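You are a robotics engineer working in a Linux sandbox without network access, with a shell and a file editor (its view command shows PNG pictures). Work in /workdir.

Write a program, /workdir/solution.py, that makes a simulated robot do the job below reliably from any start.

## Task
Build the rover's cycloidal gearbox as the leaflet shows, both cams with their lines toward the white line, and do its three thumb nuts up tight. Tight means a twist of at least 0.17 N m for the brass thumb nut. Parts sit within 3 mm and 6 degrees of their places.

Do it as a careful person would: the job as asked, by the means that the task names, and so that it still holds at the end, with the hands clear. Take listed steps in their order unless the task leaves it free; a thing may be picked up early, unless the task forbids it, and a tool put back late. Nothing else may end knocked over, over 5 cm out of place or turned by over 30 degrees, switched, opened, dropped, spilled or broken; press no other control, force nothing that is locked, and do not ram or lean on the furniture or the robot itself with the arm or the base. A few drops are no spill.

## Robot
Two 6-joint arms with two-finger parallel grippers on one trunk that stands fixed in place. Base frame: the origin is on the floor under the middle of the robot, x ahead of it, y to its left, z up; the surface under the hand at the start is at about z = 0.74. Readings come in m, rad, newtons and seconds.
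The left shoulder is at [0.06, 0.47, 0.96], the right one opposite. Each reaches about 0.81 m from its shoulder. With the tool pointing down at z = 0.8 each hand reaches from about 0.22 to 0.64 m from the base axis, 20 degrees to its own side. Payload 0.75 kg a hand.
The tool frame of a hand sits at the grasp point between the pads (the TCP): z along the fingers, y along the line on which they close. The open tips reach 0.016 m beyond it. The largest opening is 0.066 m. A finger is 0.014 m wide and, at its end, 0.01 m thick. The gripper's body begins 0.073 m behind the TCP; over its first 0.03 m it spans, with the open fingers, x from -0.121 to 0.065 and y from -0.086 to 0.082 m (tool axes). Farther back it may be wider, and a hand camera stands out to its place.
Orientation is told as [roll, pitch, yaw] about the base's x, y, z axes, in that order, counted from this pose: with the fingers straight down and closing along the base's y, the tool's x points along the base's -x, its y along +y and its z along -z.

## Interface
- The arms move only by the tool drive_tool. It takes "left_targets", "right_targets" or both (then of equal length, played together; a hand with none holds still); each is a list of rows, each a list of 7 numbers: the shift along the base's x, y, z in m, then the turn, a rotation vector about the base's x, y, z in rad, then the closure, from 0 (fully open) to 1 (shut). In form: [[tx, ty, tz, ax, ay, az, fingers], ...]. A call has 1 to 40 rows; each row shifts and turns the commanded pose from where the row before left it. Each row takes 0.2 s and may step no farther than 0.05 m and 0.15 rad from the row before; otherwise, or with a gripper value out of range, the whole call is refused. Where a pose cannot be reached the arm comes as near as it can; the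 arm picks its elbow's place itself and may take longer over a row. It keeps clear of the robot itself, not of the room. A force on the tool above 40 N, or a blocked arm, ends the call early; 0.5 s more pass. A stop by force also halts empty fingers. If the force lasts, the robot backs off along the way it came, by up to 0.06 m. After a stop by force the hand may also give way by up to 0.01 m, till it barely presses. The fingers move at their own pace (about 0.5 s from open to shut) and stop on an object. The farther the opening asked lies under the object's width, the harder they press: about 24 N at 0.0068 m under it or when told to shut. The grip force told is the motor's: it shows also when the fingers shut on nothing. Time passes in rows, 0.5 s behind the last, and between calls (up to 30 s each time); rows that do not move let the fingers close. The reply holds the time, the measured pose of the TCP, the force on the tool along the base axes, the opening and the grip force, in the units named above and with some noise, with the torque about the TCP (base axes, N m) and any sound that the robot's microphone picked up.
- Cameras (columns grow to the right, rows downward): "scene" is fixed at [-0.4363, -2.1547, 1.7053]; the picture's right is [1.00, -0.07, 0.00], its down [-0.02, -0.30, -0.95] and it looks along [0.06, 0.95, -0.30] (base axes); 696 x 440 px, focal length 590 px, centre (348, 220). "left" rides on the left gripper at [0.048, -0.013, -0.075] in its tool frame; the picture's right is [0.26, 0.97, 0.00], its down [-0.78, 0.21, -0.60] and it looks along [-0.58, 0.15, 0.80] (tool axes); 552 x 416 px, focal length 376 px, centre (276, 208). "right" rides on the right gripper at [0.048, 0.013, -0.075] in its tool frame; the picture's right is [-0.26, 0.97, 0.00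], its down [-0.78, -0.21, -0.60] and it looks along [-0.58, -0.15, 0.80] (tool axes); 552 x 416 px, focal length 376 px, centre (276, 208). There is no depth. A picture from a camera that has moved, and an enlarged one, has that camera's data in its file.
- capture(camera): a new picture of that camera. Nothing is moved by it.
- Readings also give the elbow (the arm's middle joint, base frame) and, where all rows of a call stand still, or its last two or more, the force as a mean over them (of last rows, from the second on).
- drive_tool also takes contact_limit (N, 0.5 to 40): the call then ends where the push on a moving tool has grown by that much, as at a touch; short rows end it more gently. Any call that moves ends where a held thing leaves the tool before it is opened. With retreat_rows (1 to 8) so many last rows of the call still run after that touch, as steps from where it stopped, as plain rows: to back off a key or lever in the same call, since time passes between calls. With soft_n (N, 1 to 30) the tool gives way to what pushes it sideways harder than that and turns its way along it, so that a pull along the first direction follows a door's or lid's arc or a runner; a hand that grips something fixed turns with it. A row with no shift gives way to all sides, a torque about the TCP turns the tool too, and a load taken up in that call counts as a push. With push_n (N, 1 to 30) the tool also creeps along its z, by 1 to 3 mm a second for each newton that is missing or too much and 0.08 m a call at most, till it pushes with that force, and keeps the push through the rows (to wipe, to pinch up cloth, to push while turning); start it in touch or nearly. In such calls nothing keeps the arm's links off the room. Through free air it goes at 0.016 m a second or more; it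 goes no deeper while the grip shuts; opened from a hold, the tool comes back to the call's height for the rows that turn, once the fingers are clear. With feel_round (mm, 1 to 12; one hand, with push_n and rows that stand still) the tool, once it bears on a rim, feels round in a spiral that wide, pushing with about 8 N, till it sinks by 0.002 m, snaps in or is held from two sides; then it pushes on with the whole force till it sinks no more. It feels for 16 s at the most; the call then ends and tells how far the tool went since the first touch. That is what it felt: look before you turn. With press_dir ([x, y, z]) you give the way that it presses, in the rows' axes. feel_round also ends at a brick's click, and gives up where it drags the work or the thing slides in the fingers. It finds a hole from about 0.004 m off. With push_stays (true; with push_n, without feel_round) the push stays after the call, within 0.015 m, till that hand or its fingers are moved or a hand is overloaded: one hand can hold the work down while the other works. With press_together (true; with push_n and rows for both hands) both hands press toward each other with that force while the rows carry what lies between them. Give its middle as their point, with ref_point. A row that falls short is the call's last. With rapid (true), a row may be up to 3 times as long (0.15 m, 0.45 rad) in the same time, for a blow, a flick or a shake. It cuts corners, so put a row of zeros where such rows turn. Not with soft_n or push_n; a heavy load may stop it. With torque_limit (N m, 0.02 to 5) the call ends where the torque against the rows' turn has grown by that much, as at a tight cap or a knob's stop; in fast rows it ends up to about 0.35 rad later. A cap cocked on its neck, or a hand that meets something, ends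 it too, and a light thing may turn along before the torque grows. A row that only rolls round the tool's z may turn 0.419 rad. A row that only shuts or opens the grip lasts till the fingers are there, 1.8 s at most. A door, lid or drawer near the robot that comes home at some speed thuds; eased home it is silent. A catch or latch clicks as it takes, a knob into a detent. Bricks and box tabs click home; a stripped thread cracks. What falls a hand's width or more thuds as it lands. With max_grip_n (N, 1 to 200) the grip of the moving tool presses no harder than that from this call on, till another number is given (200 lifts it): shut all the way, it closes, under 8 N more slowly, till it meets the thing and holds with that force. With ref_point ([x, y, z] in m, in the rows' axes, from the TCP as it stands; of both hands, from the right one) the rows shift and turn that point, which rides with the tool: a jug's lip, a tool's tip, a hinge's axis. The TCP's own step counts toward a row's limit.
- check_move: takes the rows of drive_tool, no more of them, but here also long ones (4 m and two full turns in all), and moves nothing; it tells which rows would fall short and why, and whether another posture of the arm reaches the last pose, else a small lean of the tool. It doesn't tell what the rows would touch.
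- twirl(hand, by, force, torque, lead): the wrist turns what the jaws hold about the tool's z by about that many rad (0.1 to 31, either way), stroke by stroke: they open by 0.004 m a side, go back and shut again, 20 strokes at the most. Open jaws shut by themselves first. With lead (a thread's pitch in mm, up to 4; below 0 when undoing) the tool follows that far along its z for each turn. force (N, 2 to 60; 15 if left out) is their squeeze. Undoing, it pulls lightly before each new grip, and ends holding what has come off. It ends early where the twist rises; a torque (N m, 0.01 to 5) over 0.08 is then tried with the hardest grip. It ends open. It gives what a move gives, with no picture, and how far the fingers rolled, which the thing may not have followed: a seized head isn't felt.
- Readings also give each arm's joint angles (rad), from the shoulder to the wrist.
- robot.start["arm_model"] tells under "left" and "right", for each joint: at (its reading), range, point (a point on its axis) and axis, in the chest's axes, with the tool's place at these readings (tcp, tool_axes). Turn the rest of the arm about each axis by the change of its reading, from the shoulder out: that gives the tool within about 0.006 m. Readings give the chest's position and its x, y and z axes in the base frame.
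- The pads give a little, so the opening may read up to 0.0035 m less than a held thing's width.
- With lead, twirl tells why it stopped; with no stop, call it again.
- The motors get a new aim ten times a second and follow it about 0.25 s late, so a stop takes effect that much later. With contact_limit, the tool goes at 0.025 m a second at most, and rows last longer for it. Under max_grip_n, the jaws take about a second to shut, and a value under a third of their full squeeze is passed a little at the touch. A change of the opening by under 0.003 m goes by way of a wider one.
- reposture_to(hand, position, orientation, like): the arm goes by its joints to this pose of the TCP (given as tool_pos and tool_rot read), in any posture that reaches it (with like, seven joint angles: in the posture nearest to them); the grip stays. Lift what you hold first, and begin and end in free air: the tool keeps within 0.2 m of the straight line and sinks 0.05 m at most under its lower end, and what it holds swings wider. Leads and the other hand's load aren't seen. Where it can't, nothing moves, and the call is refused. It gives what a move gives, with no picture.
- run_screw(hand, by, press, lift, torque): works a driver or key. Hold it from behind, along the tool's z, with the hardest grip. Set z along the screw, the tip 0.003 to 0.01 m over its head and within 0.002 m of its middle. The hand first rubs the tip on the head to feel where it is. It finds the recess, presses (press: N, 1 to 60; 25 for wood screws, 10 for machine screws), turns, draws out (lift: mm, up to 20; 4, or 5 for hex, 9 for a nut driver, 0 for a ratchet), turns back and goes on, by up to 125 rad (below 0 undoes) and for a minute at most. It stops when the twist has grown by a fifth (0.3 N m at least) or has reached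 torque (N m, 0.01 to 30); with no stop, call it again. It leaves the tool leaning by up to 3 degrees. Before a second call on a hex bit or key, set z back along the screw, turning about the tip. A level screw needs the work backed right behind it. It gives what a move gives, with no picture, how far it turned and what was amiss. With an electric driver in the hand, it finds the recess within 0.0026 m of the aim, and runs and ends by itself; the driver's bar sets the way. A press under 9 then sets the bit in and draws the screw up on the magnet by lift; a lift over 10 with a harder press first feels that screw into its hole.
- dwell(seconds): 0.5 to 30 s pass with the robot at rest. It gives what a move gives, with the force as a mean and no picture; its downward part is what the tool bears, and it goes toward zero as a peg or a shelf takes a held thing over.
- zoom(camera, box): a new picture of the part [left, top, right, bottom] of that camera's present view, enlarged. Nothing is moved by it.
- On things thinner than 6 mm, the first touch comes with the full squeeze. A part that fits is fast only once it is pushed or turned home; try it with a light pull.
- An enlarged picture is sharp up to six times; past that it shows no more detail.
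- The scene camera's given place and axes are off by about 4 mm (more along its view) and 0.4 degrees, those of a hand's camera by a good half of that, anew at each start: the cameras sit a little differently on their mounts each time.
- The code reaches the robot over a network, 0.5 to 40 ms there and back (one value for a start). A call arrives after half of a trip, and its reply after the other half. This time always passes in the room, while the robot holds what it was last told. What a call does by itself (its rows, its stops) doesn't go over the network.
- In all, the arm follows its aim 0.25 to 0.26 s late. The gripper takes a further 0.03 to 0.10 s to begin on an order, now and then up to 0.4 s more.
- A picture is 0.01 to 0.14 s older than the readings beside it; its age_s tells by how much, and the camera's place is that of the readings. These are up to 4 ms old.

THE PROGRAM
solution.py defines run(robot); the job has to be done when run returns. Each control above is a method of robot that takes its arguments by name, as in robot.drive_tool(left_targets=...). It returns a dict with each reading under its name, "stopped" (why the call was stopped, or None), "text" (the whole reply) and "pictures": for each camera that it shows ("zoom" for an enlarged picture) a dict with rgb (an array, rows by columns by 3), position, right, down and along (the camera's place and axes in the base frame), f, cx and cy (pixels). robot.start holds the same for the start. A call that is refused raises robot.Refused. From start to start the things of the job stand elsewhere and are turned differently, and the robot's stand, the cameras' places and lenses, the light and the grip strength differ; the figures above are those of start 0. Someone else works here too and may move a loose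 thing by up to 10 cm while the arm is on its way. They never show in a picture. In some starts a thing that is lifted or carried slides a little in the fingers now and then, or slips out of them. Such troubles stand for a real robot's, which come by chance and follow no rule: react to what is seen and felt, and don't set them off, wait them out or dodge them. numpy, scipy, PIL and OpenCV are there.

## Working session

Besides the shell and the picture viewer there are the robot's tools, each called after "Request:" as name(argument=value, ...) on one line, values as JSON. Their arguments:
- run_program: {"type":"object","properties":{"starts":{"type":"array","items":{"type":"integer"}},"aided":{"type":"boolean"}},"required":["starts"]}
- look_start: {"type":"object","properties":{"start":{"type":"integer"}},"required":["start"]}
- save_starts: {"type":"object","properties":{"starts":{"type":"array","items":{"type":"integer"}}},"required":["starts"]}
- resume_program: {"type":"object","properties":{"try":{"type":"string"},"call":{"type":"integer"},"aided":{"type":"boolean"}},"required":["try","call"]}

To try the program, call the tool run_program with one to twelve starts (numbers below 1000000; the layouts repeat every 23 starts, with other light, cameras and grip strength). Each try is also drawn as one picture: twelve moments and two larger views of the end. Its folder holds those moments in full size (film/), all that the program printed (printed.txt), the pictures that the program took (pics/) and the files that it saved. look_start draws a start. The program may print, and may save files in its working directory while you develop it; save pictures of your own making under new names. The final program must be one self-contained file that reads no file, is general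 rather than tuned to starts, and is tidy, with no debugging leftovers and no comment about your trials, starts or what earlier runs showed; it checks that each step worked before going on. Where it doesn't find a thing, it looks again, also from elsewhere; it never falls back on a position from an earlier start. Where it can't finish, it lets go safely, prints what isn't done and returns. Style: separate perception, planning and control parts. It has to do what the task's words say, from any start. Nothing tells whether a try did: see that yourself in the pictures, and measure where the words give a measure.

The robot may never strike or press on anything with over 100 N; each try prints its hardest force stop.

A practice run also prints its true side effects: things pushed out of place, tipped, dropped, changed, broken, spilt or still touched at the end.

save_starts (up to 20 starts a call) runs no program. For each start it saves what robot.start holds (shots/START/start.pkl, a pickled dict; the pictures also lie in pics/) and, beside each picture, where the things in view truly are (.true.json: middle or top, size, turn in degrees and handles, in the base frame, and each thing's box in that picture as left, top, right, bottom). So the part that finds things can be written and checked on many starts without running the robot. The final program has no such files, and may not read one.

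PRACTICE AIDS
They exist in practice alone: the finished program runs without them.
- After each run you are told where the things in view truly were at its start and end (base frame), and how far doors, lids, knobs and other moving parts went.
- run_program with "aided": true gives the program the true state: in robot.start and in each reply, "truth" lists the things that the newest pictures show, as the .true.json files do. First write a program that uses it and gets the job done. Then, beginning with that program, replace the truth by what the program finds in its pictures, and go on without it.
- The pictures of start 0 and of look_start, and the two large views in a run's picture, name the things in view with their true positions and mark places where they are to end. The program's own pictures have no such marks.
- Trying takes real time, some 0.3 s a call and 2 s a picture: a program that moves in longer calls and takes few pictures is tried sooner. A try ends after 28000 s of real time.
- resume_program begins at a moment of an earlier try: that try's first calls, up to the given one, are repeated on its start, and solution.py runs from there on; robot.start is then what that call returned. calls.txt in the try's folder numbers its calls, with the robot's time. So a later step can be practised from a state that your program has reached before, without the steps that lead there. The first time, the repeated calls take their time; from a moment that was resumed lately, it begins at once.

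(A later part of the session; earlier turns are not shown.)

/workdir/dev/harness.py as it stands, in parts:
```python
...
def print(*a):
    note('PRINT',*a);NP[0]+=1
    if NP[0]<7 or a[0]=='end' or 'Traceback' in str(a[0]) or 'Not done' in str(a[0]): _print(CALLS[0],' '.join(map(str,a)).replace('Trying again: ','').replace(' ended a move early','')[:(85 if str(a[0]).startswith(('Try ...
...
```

View /workdir/pics/ver_all.png

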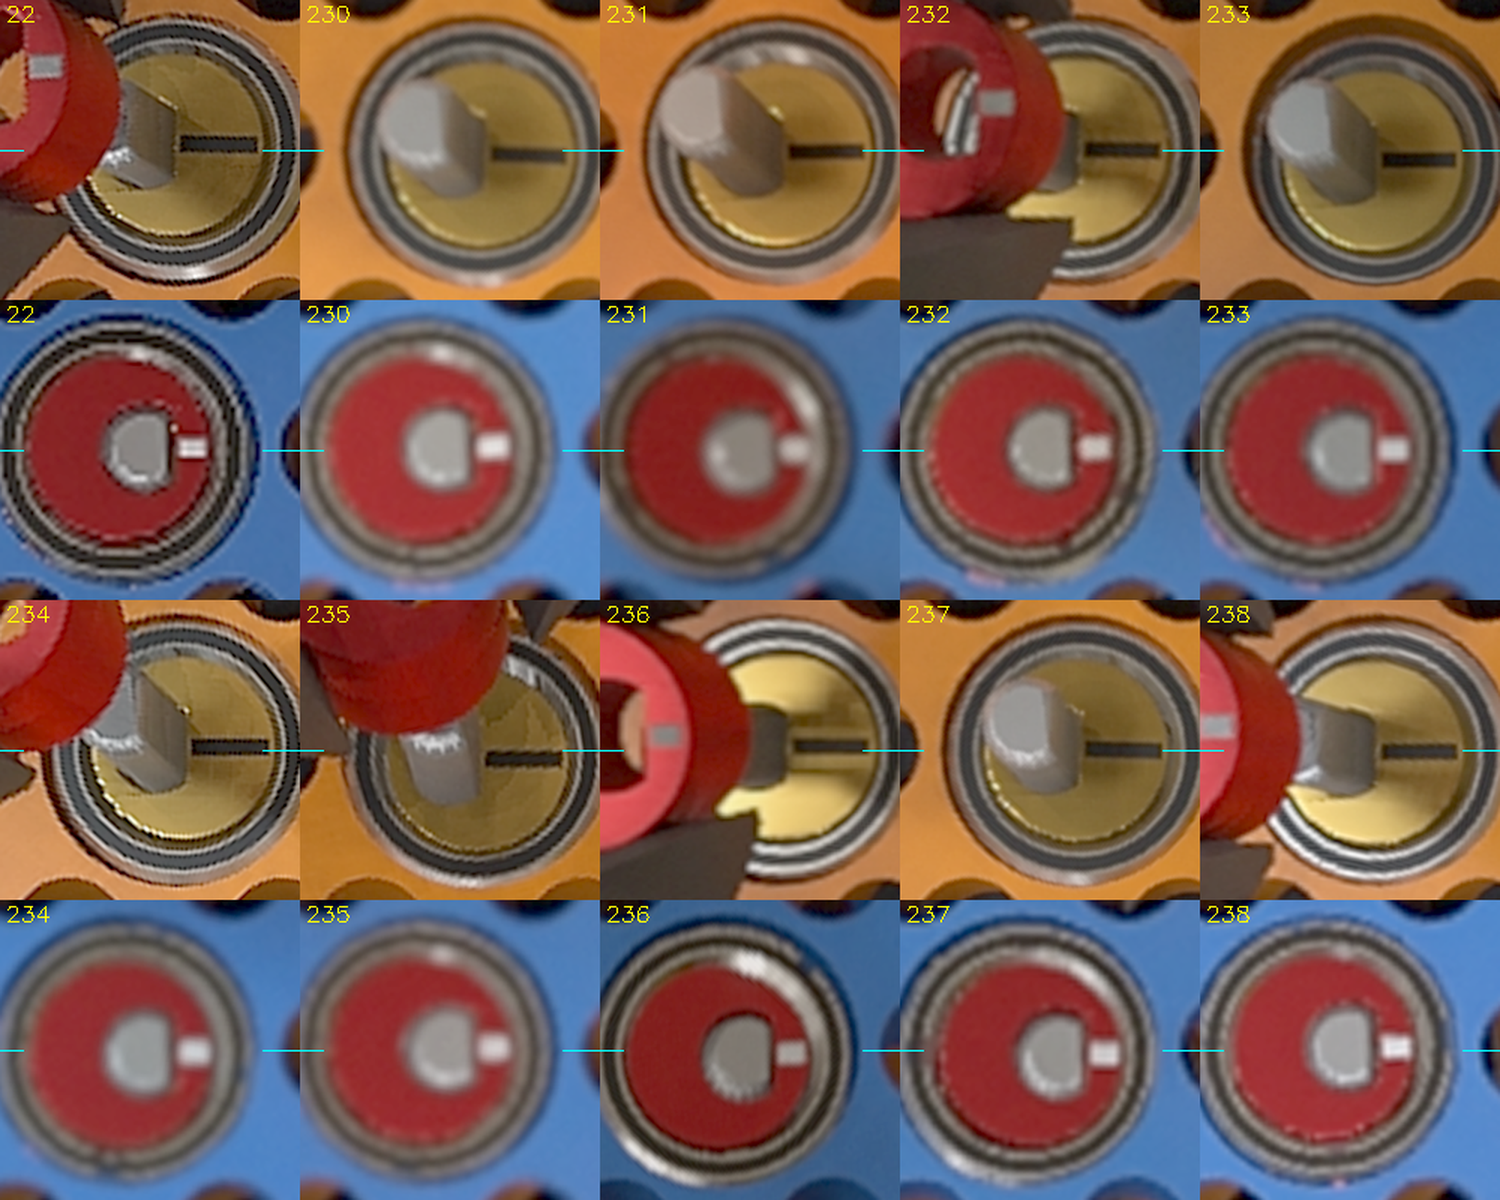

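View /workdir/pics/a.png

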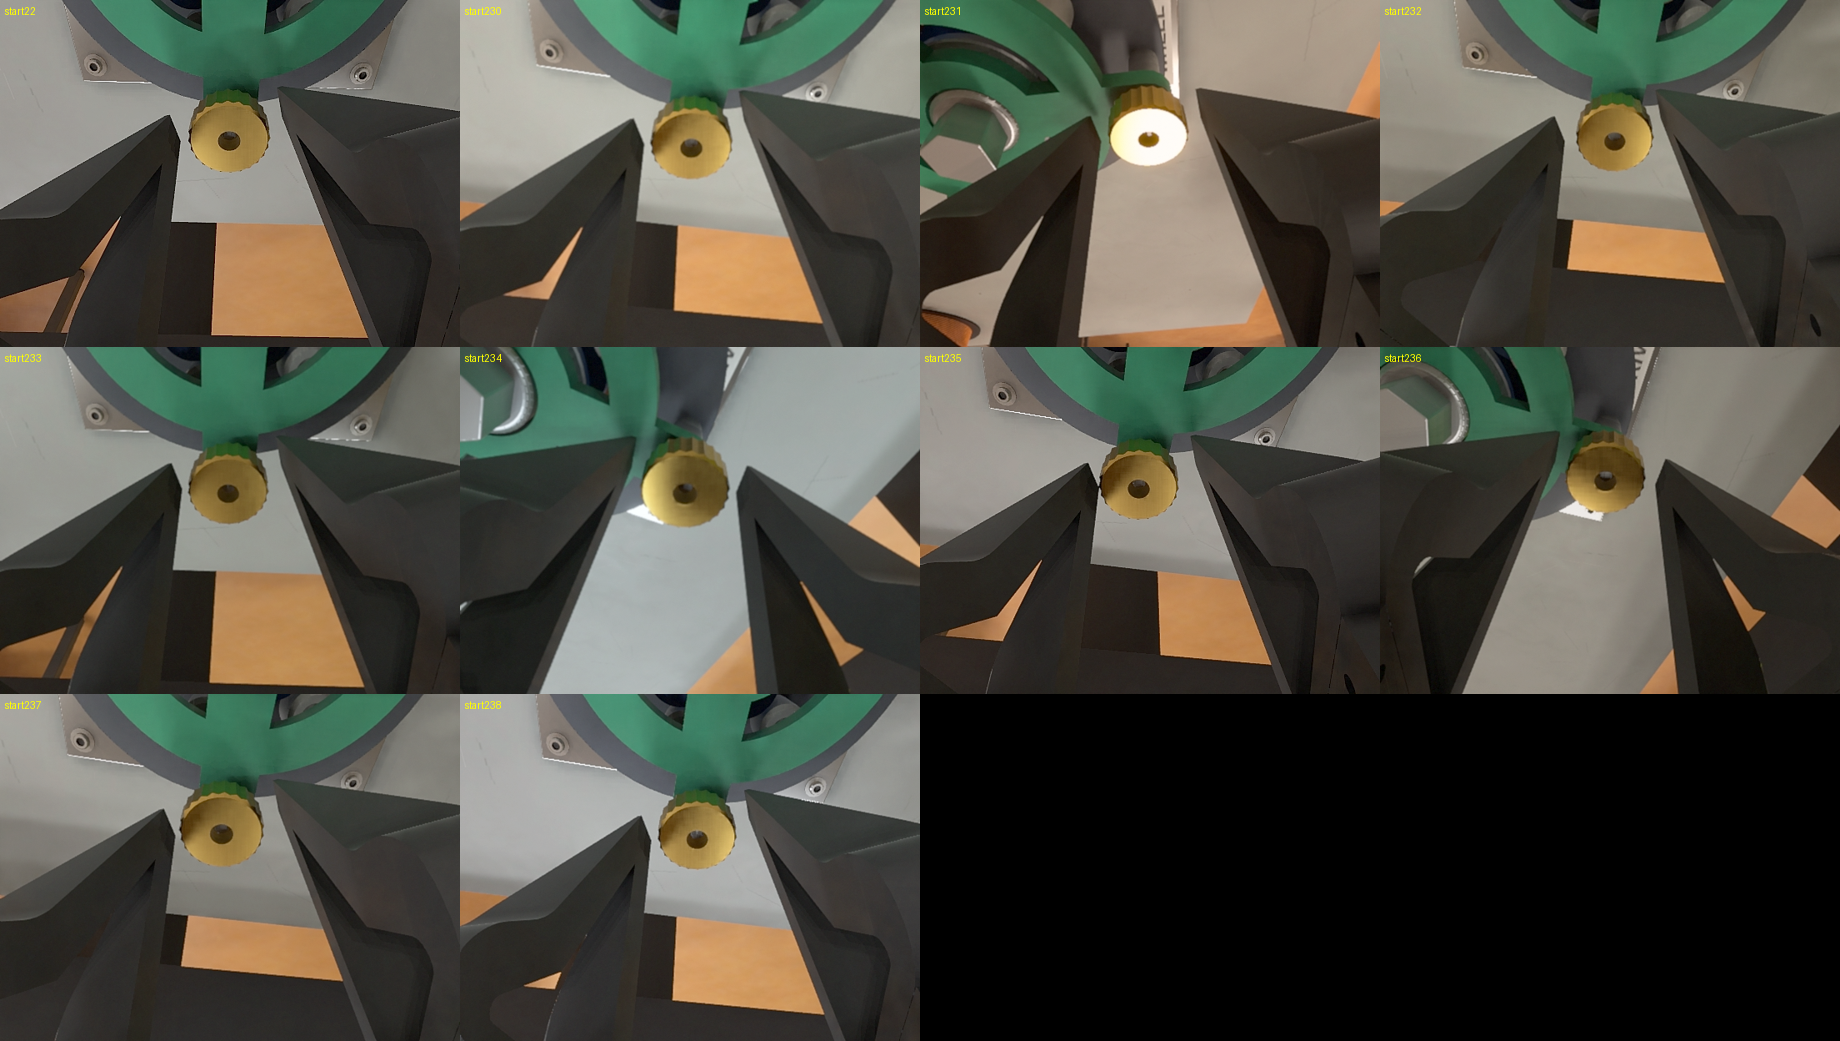

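```bash
cd /workdir; ls runs/056_start22/film; python - <<'E'
from PIL import Image
print(Image.open('/workdir/runs/056_start22/film.png').size)
E
grep -n -i "left the tool\|stopped" runs/056_start231/calls.txt | cut -c1-200 | head; head -3 runs/056_start231/calls.txt | cut -c1-200; cat dev/seq.py
```

```text
00_0s.png
01_69s.png
02_134s.png
03_223s.png
04_345s.png
05_539s.png
06_834s.png
07_1035s.png
08_1278s.png
09_1574s.png
10_1939s.png
11_2343s.png
(1280, 1000)
1 1.6 s reposture_to
2 3.0 s reposture_to
3 3.9 s drive_tool
import sys,glob
import numpy as np
from PIL import Image,ImageDraw
rows=[]
for a in sys.argv[1:]:
    run,lo,hi=a.split(':');d=f'/workdir/runs/{run}'
    fs=[f for f in sorted(glob.glob(d+'/pics/*.png'),key=lambda f:int(f.split('/')[-1].split('_')[0])) if int(lo)<=int(f.split('/')[-1].split('_')[0])<=int(hi)]
    for f in fs:
        im=Image.open(f).convert('RGB');im=Image.fromarray((255*(np.array(im)/255)**0.7).astype(np.uint8)).resize((276,208));ImageDraw.Draw(im).text((5,5),run[-2:]+':'+f.split('/')[-1][:-4],fill=(255,255,0));rows.append(np.array(im))
while len(rows)%7: rows.append(rows[0]*0)
Image.fromarray(np.vstack([np.hstack(rows[i:i+7]) for i in range(0,len(rows),7)])).save('/workdir/pics/a.png')
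```

View /workdir/runs/056_start22/film.png

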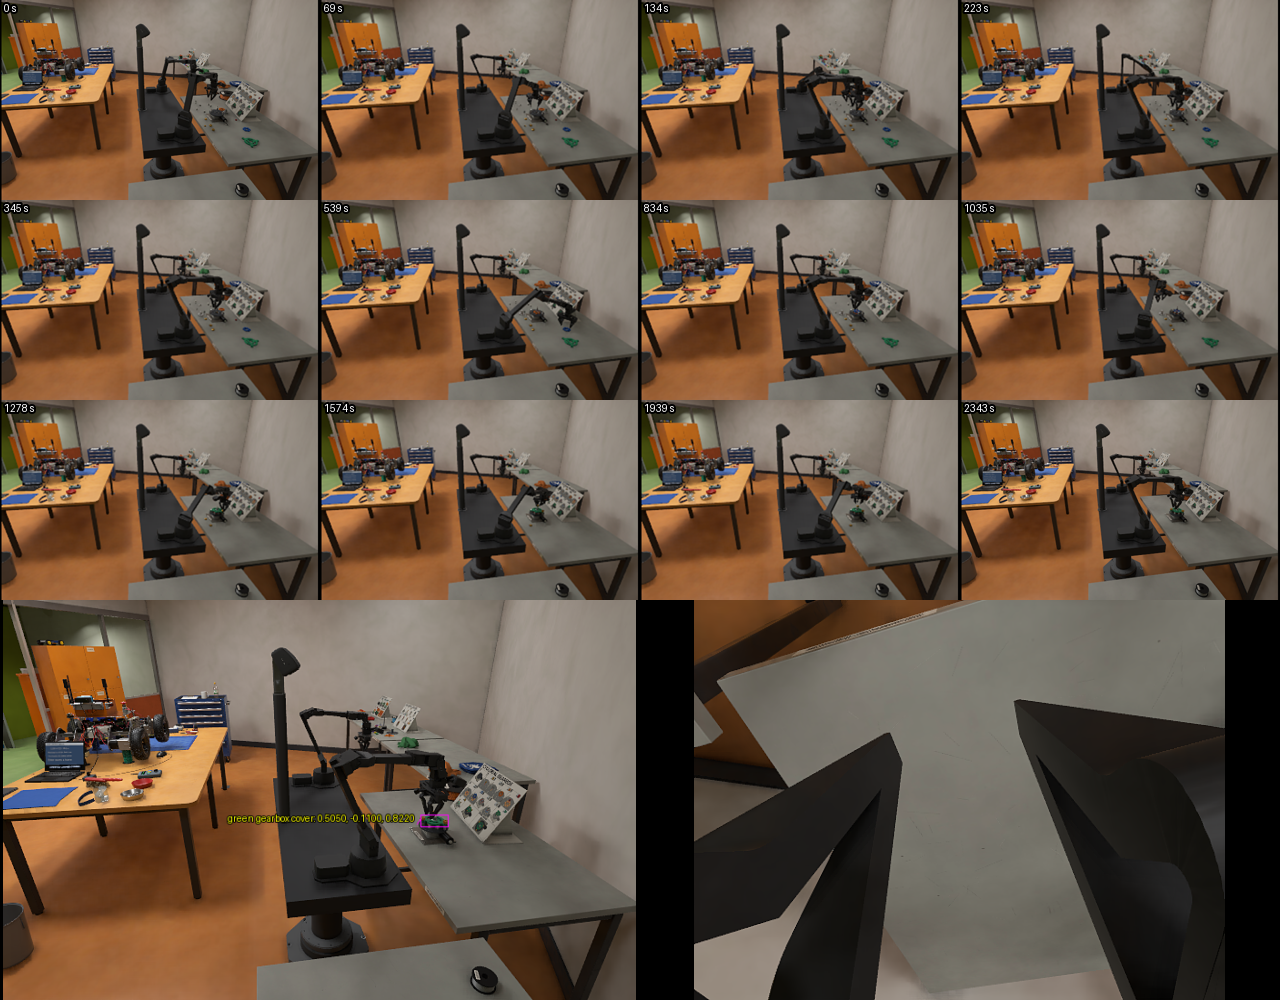

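```bash
cd /workdir; python dev/seq.py 056_start231:440:515 056_start235:450:470
```

```text
(no output)
```

View /workdir/pics/a.png

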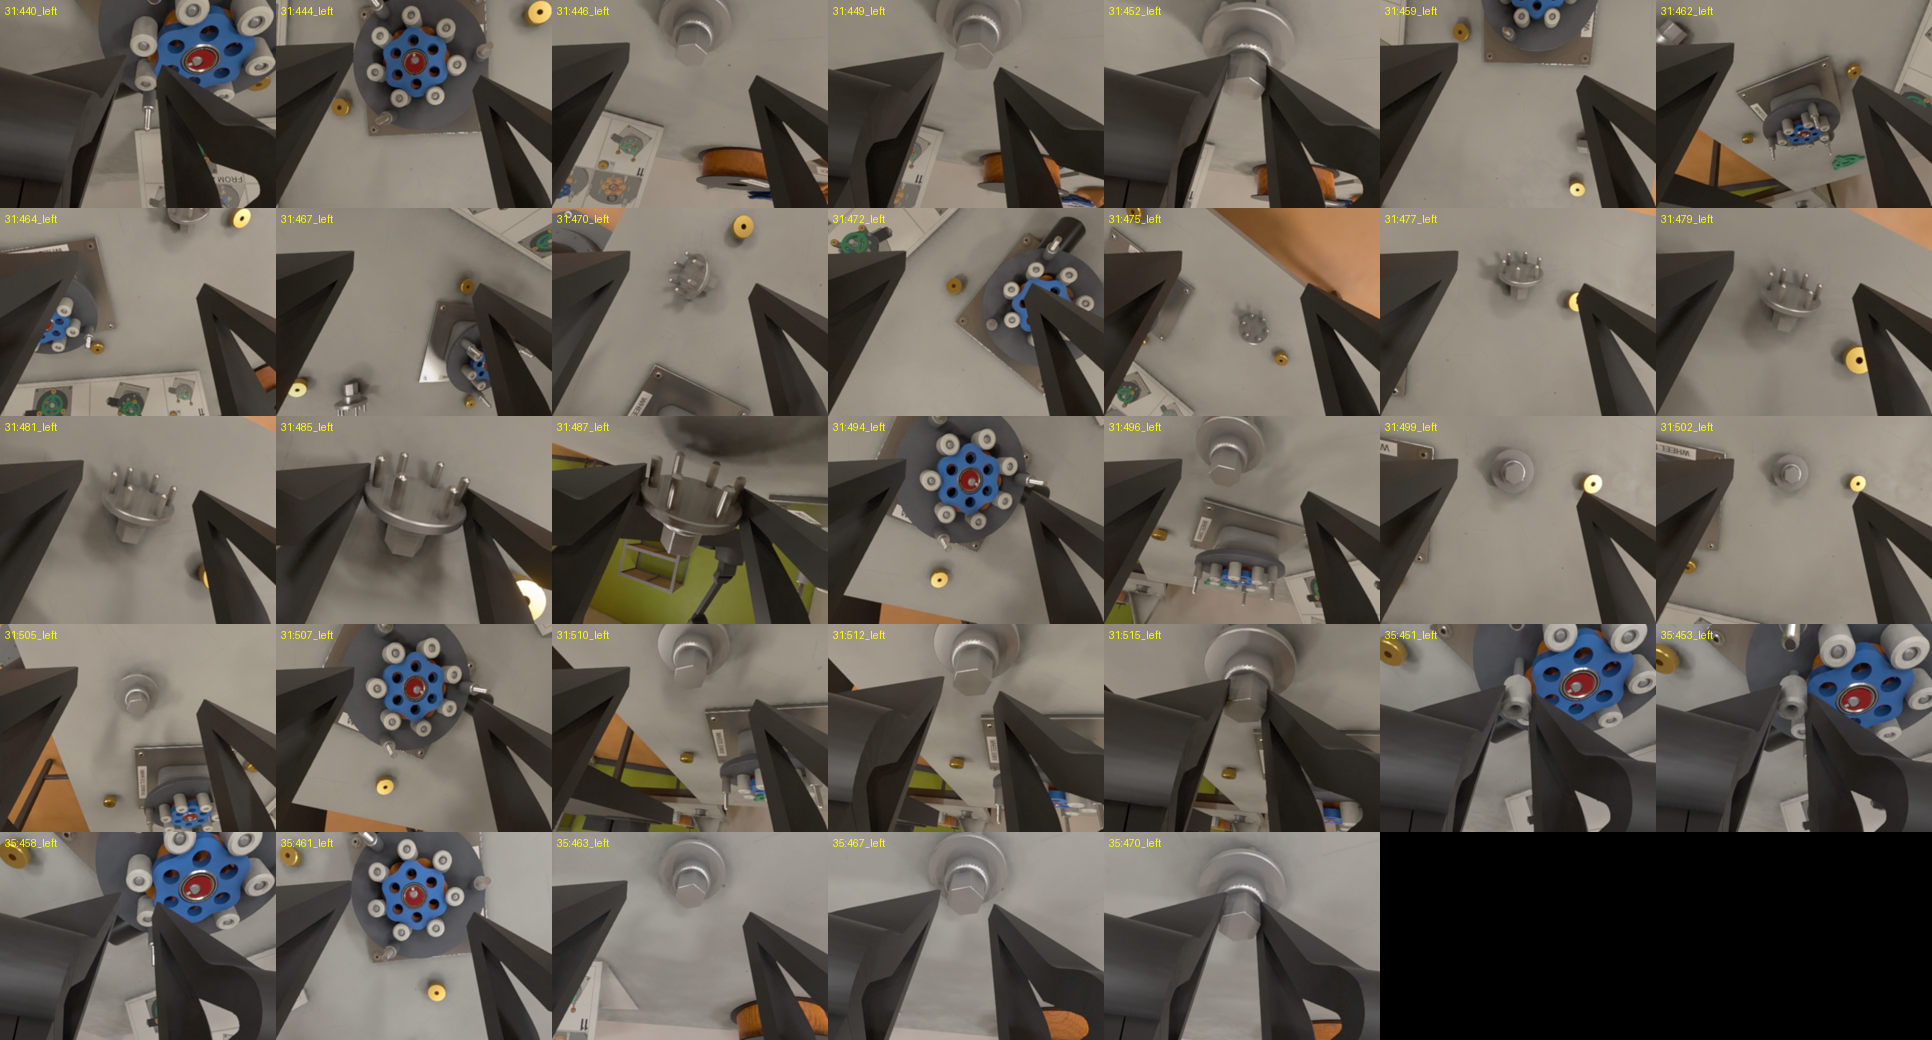

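Request:
run_program(starts=[242,243,244,245,246,247,248,249,250,251], aided=false)

```text
start 242: the program ran to its end; ended at 2234 s after 1193 calls; force stops 0; side effects: none; picture: runs/057_start242/film.png
truly, at the start (base frame, m): gold cam middle [0.329, -0.06, 0.744], turned 97.0 degrees; ball bearing middle [0.515, 0.08, 0.744], turned 41.0 degrees; orange lobed disc middle [0.619, 0.253, 0.744], turned -150.0 degrees; red cam middle [0.318, -0.022, 0.744], turned 141.0 degrees; ball bearing middle [0.486, -0.325, 0.744], turned -84.0 degrees; blue lobed disc middle [0.37, -0.267, 0.744], turned 103.0 degrees; white roller middle [0.359, 0.119, 0.751], turned -31.0 degrees; white roller middle [0.567, 0.129, 0.751], turned -85.0 degrees; white roller middle [0.565, -0.084, 0.751], turned 179.0 degrees; white roller middle [0.286, 0.1, 0.751], turned 18.0 degrees; white roller middle [0.363, -0.178, 0.751], turned 1.0 degrees; white roller middle [0.309, 0.373, 0.751], turned -11.0 degrees; white roller middle [0.507, 0.298, 0.751], turned -100.0 degrees; output hub middle [0.502, 0.156, 0.763], turned -154.0 degrees; green gearbox cover middle [0.357, -0.403, 0.744], turned -84.0 degrees; brass thumb nut middle [0.333, 0.252, 0.748], turned 7.0 degrees
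truly, at the end (base frame, m): orange lobed disc middle [0.45, -0.052, 0.8], turned -28.0 degrees; blue lobed disc middle [0.451, -0.048, 0.808], turned 150.0 degrees; white roller middle [0.413, -0.041, 0.807], turned -62.0 degrees; white roller middle [0.487, -0.042, 0.807], turned -178.0 degrees; white roller middle [0.467, -0.015, 0.807], turned -28.0 degrees; white roller middle [0.45, -0.088, 0.807], turned 43.0 degrees; white roller middle [0.42, -0.074, 0.807], turned 178.0 degrees; white roller middle [0.433, -0.016, 0.807], turned -123.0 degrees; output hub middle [0.45, -0.051, 0.821], turned -90.0 degrees; green gearbox cover middle [0.455, -0.041, 0.822], turned 150.0 degrees; brass thumb nut middle [0.39, -0.05, 0.834], turned 0.0 degrees; brass thumb nut middle [0.48, -0.102, 0.834], turned -33.0 degrees; brass thumb nut middle [0.48, 0.002, 0.834], turned -100.0 degrees

start 243: the program ran to its end; ended at 2010 s after 1116 calls; force stops 0; side effects: none; picture: runs/057_start243/film.png
truly, at the start (base frame, m): gold cam middle [0.349, -0.13, 0.744], turned 153.0 degrees; ball bearing middle [0.392, 0.408, 0.744], turned -20.0 degrees; orange lobed disc middle [0.487, 0.412, 0.744], turned -10.0 degrees; ball bearing middle [0.474, -0.093, 0.744], turned -76.0 degrees; blue lobed disc middle [0.575, 0.065, 0.744], turned 112.0 degrees; white roller middle [0.295, 0.262, 0.751], turned 41.0 degrees; white roller middle [0.55, 0.353, 0.751], turned 82.0 degrees; white roller middle [0.561, 0.147, 0.751], turned -49.0 degrees; white roller middle [0.526, 0.214, 0.751], turned 60.0 degrees; white roller middle [0.464, 0.289, 0.751], turned -107.0 degrees; white roller middle [0.463, 0.228, 0.751], turned 142.0 degrees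; output hub middle [0.355, 0.48, 0.763], turned 149.0 degrees; green gearbox cover middle [0.456, -0.256, 0.744], turned 66.0 degrees; brass thumb nut middle [0.343, 0.277, 0.748], turned -22.0 degrees; brass thumb nut middle [0.291, 0.365, 0.748], turned 132.0 degrees; brass thumb nut middle [0.554, -0.046, 0.748], turned -54.0 degrees
truly, at the end (base frame, m): orange lobed disc middle [0.45, 0.098, 0.8], turned -151.0 degrees; blue lobed disc middle [0.45, 0.102, 0.808], turned 28.0 degrees; white roller middle [0.42, 0.076, 0.807], turned -48.0 degrees; white roller middle [0.466, 0.134, 0.807], turned -98.0 degrees; output hub middle [0.449, 0.101, 0.821], turned 88.0 degrees; green gearbox cover middle [0.455, 0.11, 0.822], turned 150.0 degrees; brass thumb nut middle [0.39, 0.1, 0.834], turned -96.0 degrees

start 244: the program ran to its end; ended at 3024 s after 836 calls; force stops 0; side effects: none; picture: runs/057_start244/film.png
truly, at the start (base frame, m): gold cam middle [0.354, 0.107, 0.744], turned -15.0 degrees; ball bearing middle [0.659, -0.164, 0.744], turned 97.0 degrees; orange lobed disc middle [0.425, -0.031, 0.744], turned -14.0 degrees; red cam middle [0.324, -0.35, 0.744], turned 139.0 degrees; ball bearing middle [0.632, -0.404, 0.744], turned 70.0 degrees; blue lobed disc middle [0.535, -0.491, 0.744], turned -45.0 degrees; white roller middle [0.577, -0.045, 0.751], turned -149.0 degrees; white roller middle [0.361, -0.094, 0.751], turned 161.0 degrees; white roller middle [0.385, -0.349, 0.751], turned -15.0 degrees; white roller middle [0.344, -0.03, 0.751], turned 39.0 degrees; white roller middle [0.51, 0.087, 0.751], turned 147.0 degrees; white roller middle [0.392, -0.164, 0.751], turned 25.0 degrees; white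 roller middle [0.404, -0.304, 0.751], turned 56.0 degrees; output hub middle [0.633, 0.016, 0.763], turned -12.0 degrees; green gearbox cover middle [0.388, -0.509, 0.744], turned -77.0 degrees; brass thumb nut middle [0.628, -0.227, 0.748], turned -34.0 degrees
truly, at the end (base frame, m): orange lobed disc middle [0.5, -0.302, 0.8], turned 151.0 degrees; blue lobed disc middle [0.5, -0.298, 0.808], turned 30.0 degrees; white roller middle [0.53, -0.324, 0.807], turned -179.0 degrees; white roller middle [0.5, -0.338, 0.807], turned -1.0 degrees; output hub middle [0.58, -0.268, 0.763], turned 32.0 degrees; green gearbox cover middle [0.388, -0.509, 0.744], turned -77.0 degrees; brass thumb nut middle [0.333, -0.061, 0.748], turned -26.0 degrees
Trying again: the orange disc is no longer where it was seen.
Trying again: the right arm ended a move early: stopped in row 14 (right hand): the held thing left the tool; the commanded pose is now the measured one.
Trying again: no output hub is to be seen.
Trying again: no output hub is to be seen.
Trying again: there is no room to take hold of the output hub.
Trying again: there is no room to take hold of the output hub.
Trying again: there is no room to take hold of the output hub.
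Trying again: there is no room to take hold of the output hub.
Trying again: there is no room to take hold of the output hub.
Trying again: there is no room to take hold of the output hub.
Trying again: there is no room to take hold of the output hub.
Trying again: there is no room to take hold of the output hub.
Stopping: the output hub could not be fitted. Not done: output hub, cover, thumb nut, thumb nut, thumb nut.

start 245: the program ran to its end; ended at 2296 s after 1234 calls; force stops 0; side effects: none; picture: runs/057_start245/film.png
truly, at the start (base frame, m): orange lobed disc middle [0.34, 0.05, 0.744], turned -85.0 degrees; red cam middle [0.254, -0.24, 0.744], turned 63.0 degrees; ball bearing middle [0.299, -0.264, 0.744], turned -156.0 degrees; blue lobed disc middle [0.437, 0.039, 0.744], turned -1.0 degrees; white roller middle [0.534, -0.016, 0.751], turned 139.0 degrees; white roller middle [0.523, -0.086, 0.751], turned -70.0 degrees; white roller middle [0.527, 0.314, 0.751], turned -86.0 degrees; white roller middle [0.517, 0.044, 0.751], turned 45.0 degrees; white roller middle [0.531, 0.105, 0.751], turned 150.0 degrees; white roller middle [0.333, 0.267, 0.751], turned -140.0 degrees; output hub middle [0.407, 0.191, 0.763], turned 122.0 degrees; green gearbox cover middle [0.303, -0.454, 0.744], turned -110.0 degrees; brass thumb nut middle [0.51, -0.15, 0.748], turned 70.0 degrees; brass thumb nut middle [0.567, -0.127, 0.748], turned 152.0 degrees; brass thumb nut middle [0.455, -0.242, 0.748], turned -29.0 degrees
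truly, at the end (base frame, m): output hub middle [0.4, -0.1, 0.821], turned 89.0 degrees
Trying again: the ball bearing is no longer where it was seen.
Trying again: the right arm ended a move early: stopped in row 11 (right hand): the held thing left the tool; the commanded pose is now the measured one.
Trying again: the right arm ended a move early: stopped in row 8 (right hand): the held thing left the tool; the commanded pose is now the measured one.

start 246: the program ran to its end; ended at 2263 s after 1244 calls; force stops 0; side effects: none; picture: runs/057_start246/film.png
truly, at the start (base frame, m): gold cam middle [0.375, -0.047, 0.744], turned 46.0 degrees; ball bearing middle [0.501, 0.263, 0.744], turned -5.0 degrees; orange lobed disc middle [0.634, -0.103, 0.744], turned -98.0 degrees; red cam middle [0.487, -0.211, 0.744], turned -75.0 degrees; ball bearing middle [0.369, -0.15, 0.744], turned -92.0 degrees; blue lobed disc middle [0.369, -0.232, 0.744], turned -106.0 degrees; white roller middle [0.463, 0.141, 0.751], turned 60.0 degrees; white roller middle [0.378, 0.091, 0.751], turned -142.0 degrees; white roller middle [0.499, 0.089, 0.751], turned 128.0 degrees; white roller middle [0.347, 0.037, 0.751], turned -160.0 degrees; white roller middle [0.541, 0.081, 0.751], turned -33.0 degrees; white roller middle [0.422, 0.097, 0.751], turned 81.0 degrees; output hub middle [0.525, 0.156, 0.763], turned 86.0 degrees; green gearbox cover middle [0.593, -0.324, 0.744], turned 51.0 degrees; brass thumb nut middle [0.418, 0.253, 0.748], turned 161.0 degrees; brass thumb nut middle [0.558, -0.2, 0.748], turned 176.0 degrees
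truly, at the end (base frame, m): orange lobed disc middle [0.501, -0.052, 0.8], turned -90.0 degrees; blue lobed disc middle [0.5, -0.048, 0.808], turned 149.0 degrees; white roller middle [0.483, -0.015, 0.807], turned 59.0 degrees; white roller middle [0.517, -0.015, 0.807], turned -134.0 degrees; white roller middle [0.463, -0.041, 0.807], turned 94.0 degrees; white roller middle [0.5, -0.088, 0.807], turned -137.0 degrees; white roller middle [0.537, -0.041, 0.807], turned 105.0 degrees; output hub middle [0.499, -0.05, 0.821], turned 150.0 degrees; green gearbox cover middle [0.505, -0.059, 0.822], turned 30.0 degrees; brass thumb nut middle [0.53, 0.002, 0.834], turned -149.0 degrees; brass thumb nut middle [0.53, -0.102, 0.834], turned 98.0 degrees; brass thumb nut middle [0.44, -0.05, 0.834], turned 13.0 degrees
Trying again: there is no room to take hold of the orange disc.

start 247: the program ran to its end; ended at 2161 s after 1176 calls; force stops 0; side effects: none; picture: runs/057_start247/film.png
truly, at the start (base frame, m): gold cam middle [0.614, -0.156, 0.744], turned -146.0 degrees; ball bearing middle [0.377, 0.233, 0.744], turned -62.0 degrees; orange lobed disc middle [0.571, 0.28, 0.744], turned 94.0 degrees; red cam middle [0.281, -0.336, 0.744], turned 159.0 degrees; ball bearing middle [0.317, -0.189, 0.744], turned -42.0 degrees; blue lobed disc middle [0.469, -0.214, 0.744], turned 134.0 degrees; white roller middle [0.391, -0.173, 0.751], turned 115.0 degrees; white roller middle [0.385, 0.349, 0.751], turned -32.0 degrees; white roller middle [0.459, 0.169, 0.751], turned 18.0 degrees; white roller middle [0.525, 0.206, 0.751], turned -123.0 degrees; white roller middle [0.359, 0.083, 0.751], turned 149.0 degrees; output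 hub middle [0.556, 0.085, 0.763], turned -154.0 degrees; green gearbox cover middle [0.49, -0.434, 0.744], turned -79.0 degrees; brass thumb nut middle [0.608, 0.178, 0.748], turned -6.0 degrees; brass thumb nut middle [0.374, -0.258, 0.748], turned 174.0 degrees
truly, at the end (base frame, m): orange lobed disc middle [0.45, -0.052, 0.8], turned 30.0 degrees; blue lobed disc middle [0.45, -0.048, 0.808], turned 150.0 degrees; white roller middle [0.45, -0.088, 0.807], turned 150.0 degrees; white roller middle [0.433, -0.015, 0.807], turned 6.0 degrees; white roller middle [0.42, -0.074, 0.807], turned -64.0 degrees; white roller middle [0.487, -0.042, 0.807], turned 179.0 degrees; white roller middle [0.467, -0.016, 0.807], turned 136.0 degrees; white roller middle [0.413, -0.041, 0.807], turned 69.0 degrees; output hub middle [0.45, -0.05, 0.821], turned -151.0 degrees; green gearbox cover middle [0.439, -0.051, 0.822], turned -90.0 degrees; brass thumb nut middle [0.39, -0.05, 0.834], turned -117.0 degrees; brass thumb nut middle [0.48, 0.002, 0.834], turned 121.0 degrees; brass thumb nut middle [0.48, -0.102, 0.834], turned 95.0 degrees
Trying again: the roller is no longer where it was seen.

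start 248: the program ran to its end; ended at 1978 s after 1092 calls; force stops 0; side effects: none; picture: runs/057_start248/film.png
truly, at the start (base frame, m): gold cam middle [0.408, -0.2, 0.744], turned -92.0 degrees; ball bearing middle [0.447, 0.265, 0.744], turned 127.0 degrees; orange lobed disc middle [0.302, 0.357, 0.744], turned -172.0 degrees; ball bearing middle [0.395, -0.279, 0.744], turned -176.0 degrees; blue lobed disc middle [0.322, -0.254, 0.744], turned 98.0 degrees; white roller middle [0.442, 0.079, 0.751], turned -90.0 degrees; white roller middle [0.398, 0.078, 0.751], turned 17.0 degrees; white roller middle [0.517, 0.092, 0.751], turned -132.0 degrees; white roller middle [0.568, 0.23, 0.751], turned -35.0 degrees; white roller middle [0.439, 0.178, 0.751], turned -162.0 degrees; white roller middle [0.35, 0.22, 0.751], turned -157.0 degrees; output hub middle [0.308, 0.098, 0.763], turned 97.0 degrees; green gearbox cover middle [0.353, -0.414, 0.744], turned 84.0 degrees; brass thumb nut middle [0.513, 0.162, 0.748], turned 152.0 degrees; gearbox leaflet middle [0.7, 0.047, 0.873], turned -89.0 degrees
truly, at the end (base frame, m): orange lobed disc middle [0.4, -0.052, 0.8], turned -91.0 degrees; blue lobed disc middle [0.4, -0.048, 0.808], turned 88.0 degrees; white roller middle [0.363, -0.041, 0.807], turned -60.0 degrees; white roller middle [0.37, -0.074, 0.807], turned 117.0 degrees; white roller middle [0.4, -0.088, 0.807], turned -150.0 degrees; white roller middle [0.416, -0.016, 0.807], turned 150.0 degrees; white roller middle [0.383, -0.015, 0.807], turned 179.0 degrees; output hub middle [0.4, -0.05, 0.821], turned 88.0 degrees; green gearbox cover middle [0.405, -0.041, 0.822], turned 150.0 degrees; brass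 thumb nut middle [0.34, -0.05, 0.834], turned -25.0 degrees; brass thumb nut middle [0.43, 0.002, 0.834], turned 100.0 degrees; brass thumb nut middle [0.43, -0.102, 0.834], turned 143.0 degrees

start 249: the program ran to its end; ended at 2089 s after 1161 calls; force stops 0; side effects: none; picture: runs/057_start249/film.png
truly, at the start (base frame, m): gold cam middle [0.39, 0.157, 0.744], turned 171.0 degrees; ball bearing middle [0.392, 0.291, 0.744], turned 136.0 degrees; orange lobed disc middle [0.495, -0.213, 0.744], turned -107.0 degrees; red cam middle [0.604, -0.096, 0.744], turned -65.0 degrees; ball bearing middle [0.35, -0.242, 0.744], turned 18.0 degrees; white roller middle [0.348, 0.294, 0.751], turned 61.0 degrees; white roller middle [0.399, 0.088, 0.751], turned -118.0 degrees; white roller middle [0.451, 0.273, 0.751], turned -2.0 degrees; white roller middle [0.389, 0.366, 0.751], turned 120.0 degrees; white roller middle [0.612, 0.153, 0.751], turned -132.0 degrees; white roller middle [0.519, 0.218, 0.751], turned -178.0 degrees; output hub middle [0.474, 0.09, 0.763], turned 116.0 degrees; green gearbox cover middle [0.553, -0.365, 0.744], turned -22.0 degrees; brass thumb nut middle [0.588, -0.204, 0.748], turned -124.0 degrees
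truly, at the end (base frame, m): green gearbox cover middle [0.438, -0.05, 0.822], turned -90.0 degrees; brass thumb nut middle [0.39, -0.05, 0.834], turned -154.0 degrees

start 250: the program ran to its end; ended at 2127 s after 1199 calls; force stops 0; side effects: none; picture: runs/057_start250/film.png
truly, at the start (base frame, m): gold cam middle [0.391, 0.284, 0.744], turned 148.0 degrees; orange lobed disc middle [0.36, 0.215, 0.744], turned 57.0 degrees; red cam middle [0.34, -0.098, 0.744], turned 41.0 degrees; ball bearing middle [0.553, -0.201, 0.744], turned 122.0 degrees; blue lobed disc middle [0.511, -0.121, 0.744], turned 119.0 degrees; white roller middle [0.387, 0.46, 0.751], turned 18.0 degrees; white roller middle [0.587, 0.109, 0.751], turned -29.0 degrees; white roller middle [0.613, 0.286, 0.751], turned -121.0 degrees; output hub middle [0.462, 0.227, 0.763], turned 84.0 degrees; green gearbox cover middle [0.392, -0.202, 0.744], turned -90.0 degrees; brass thumb nut middle [0.588, 0.016, 0.748], turned -67.0 degrees; brass thumb nut middle [0.336, -0.05, 0.748], turned 74.0 degrees; gearbox leaflet middle [0.75, 0.021, 0.873], turned -93.0 degrees
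truly, at the end (base frame, m): orange lobed disc middle [0.45, 0.049, 0.8], turned -31.0 degrees; blue lobed disc middle [0.45, 0.052, 0.808], turned 148.0 degrees; white roller middle [0.466, 0.084, 0.807], turned 44.0 degrees; white roller middle [0.42, 0.026, 0.807], turned -30.0 degrees; output hub middle [0.45, 0.05, 0.821], turned 88.0 degrees; green gearbox cover middle [0.455, 0.059, 0.822], turned 150.0 degrees; brass thumb nut middle [0.39, 0.05, 0.834], turned -2.0 degrees; brass thumb nut middle [0.48, 0.102, 0.834], turned -74.0 degrees; brass thumb nut middle [0.48, -0.002, 0.834], turned 16.0 degrees

start 251: the program ran to its end; ended at 2593 s after 1408 calls; force stops 0; side effects: none; picture: runs/057_start251/film.png
truly, at the start (base frame, m): gold cam middle [0.467, 0.348, 0.744], turned -21.0 degrees; ball bearing middle [0.373, -0.163, 0.744], turned -146.0 degrees; orange lobed disc middle [0.354, 0.026, 0.744], turned -22.0 degrees; red cam middle [0.368, -0.319, 0.744], turned -20.0 degrees; ball bearing middle [0.612, -0.157, 0.744], turned -56.0 degrees; blue lobed disc middle [0.475, -0.265, 0.744], turned -56.0 degrees; white roller middle [0.425, 0.257, 0.751], turned -63.0 degrees; white roller middle [0.379, 0.14, 0.751], turned -94.0 degrees; white roller middle [0.59, 0.207, 0.751], turned 22.0 degrees; white roller middle [0.547, 0.358, 0.751], turned -166.0 degrees; white roller middle [0.443, 0.165, 0.751], turned 119.0 degrees; white roller middle [0.507, 0.335, 0.751], turned -88.0 degrees; white roller middle [0.349, 0.236, 0.751], turned 141.0 degrees; output hub middle [0.502, 0.167, 0.763], turned -106.0 degrees; green gearbox cover middle [0.669, -0.321, 0.744], turned 60.0 degrees; brass thumb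 nut middle [0.489, 0.244, 0.748], turned 101.0 degrees
truly, at the end (base frame, m): blue lobed disc middle [0.501, 0.002, 0.808], turned 90.0 degrees; white roller middle [0.483, 0.035, 0.807], turned -77.0 degrees; white roller middle [0.517, 0.034, 0.807], turned 30.0 degrees; white roller middle [0.47, -0.023, 0.807], turned -150.0 degrees; output hub middle [0.501, 0.0, 0.821], turned -89.0 degrees; green gearbox cover middle [0.506, -0.01, 0.822], turned 30.0 degrees; brass thumb nut middle [0.53, 0.052, 0.834], turned 57.0 degrees; brass thumb nut middle [0.44, 0.0, 0.834], turned 128.0 degrees
Trying again: the orange disc cannot be put down as it sits in the fingers.
Trying again: the red cam does not go into its seat.
Trying again: the ball bearing is no longer where it was seen.
Trying again: the blue disc is no longer where it was seen.
Trying again: the output hub is no longer where it was seen.
Trying again: the cover is no longer where it was seen.
Trying again: the thumb nut is no longer where it was seen.
Trying again: the thumb nut is no longer where it was seen.
```

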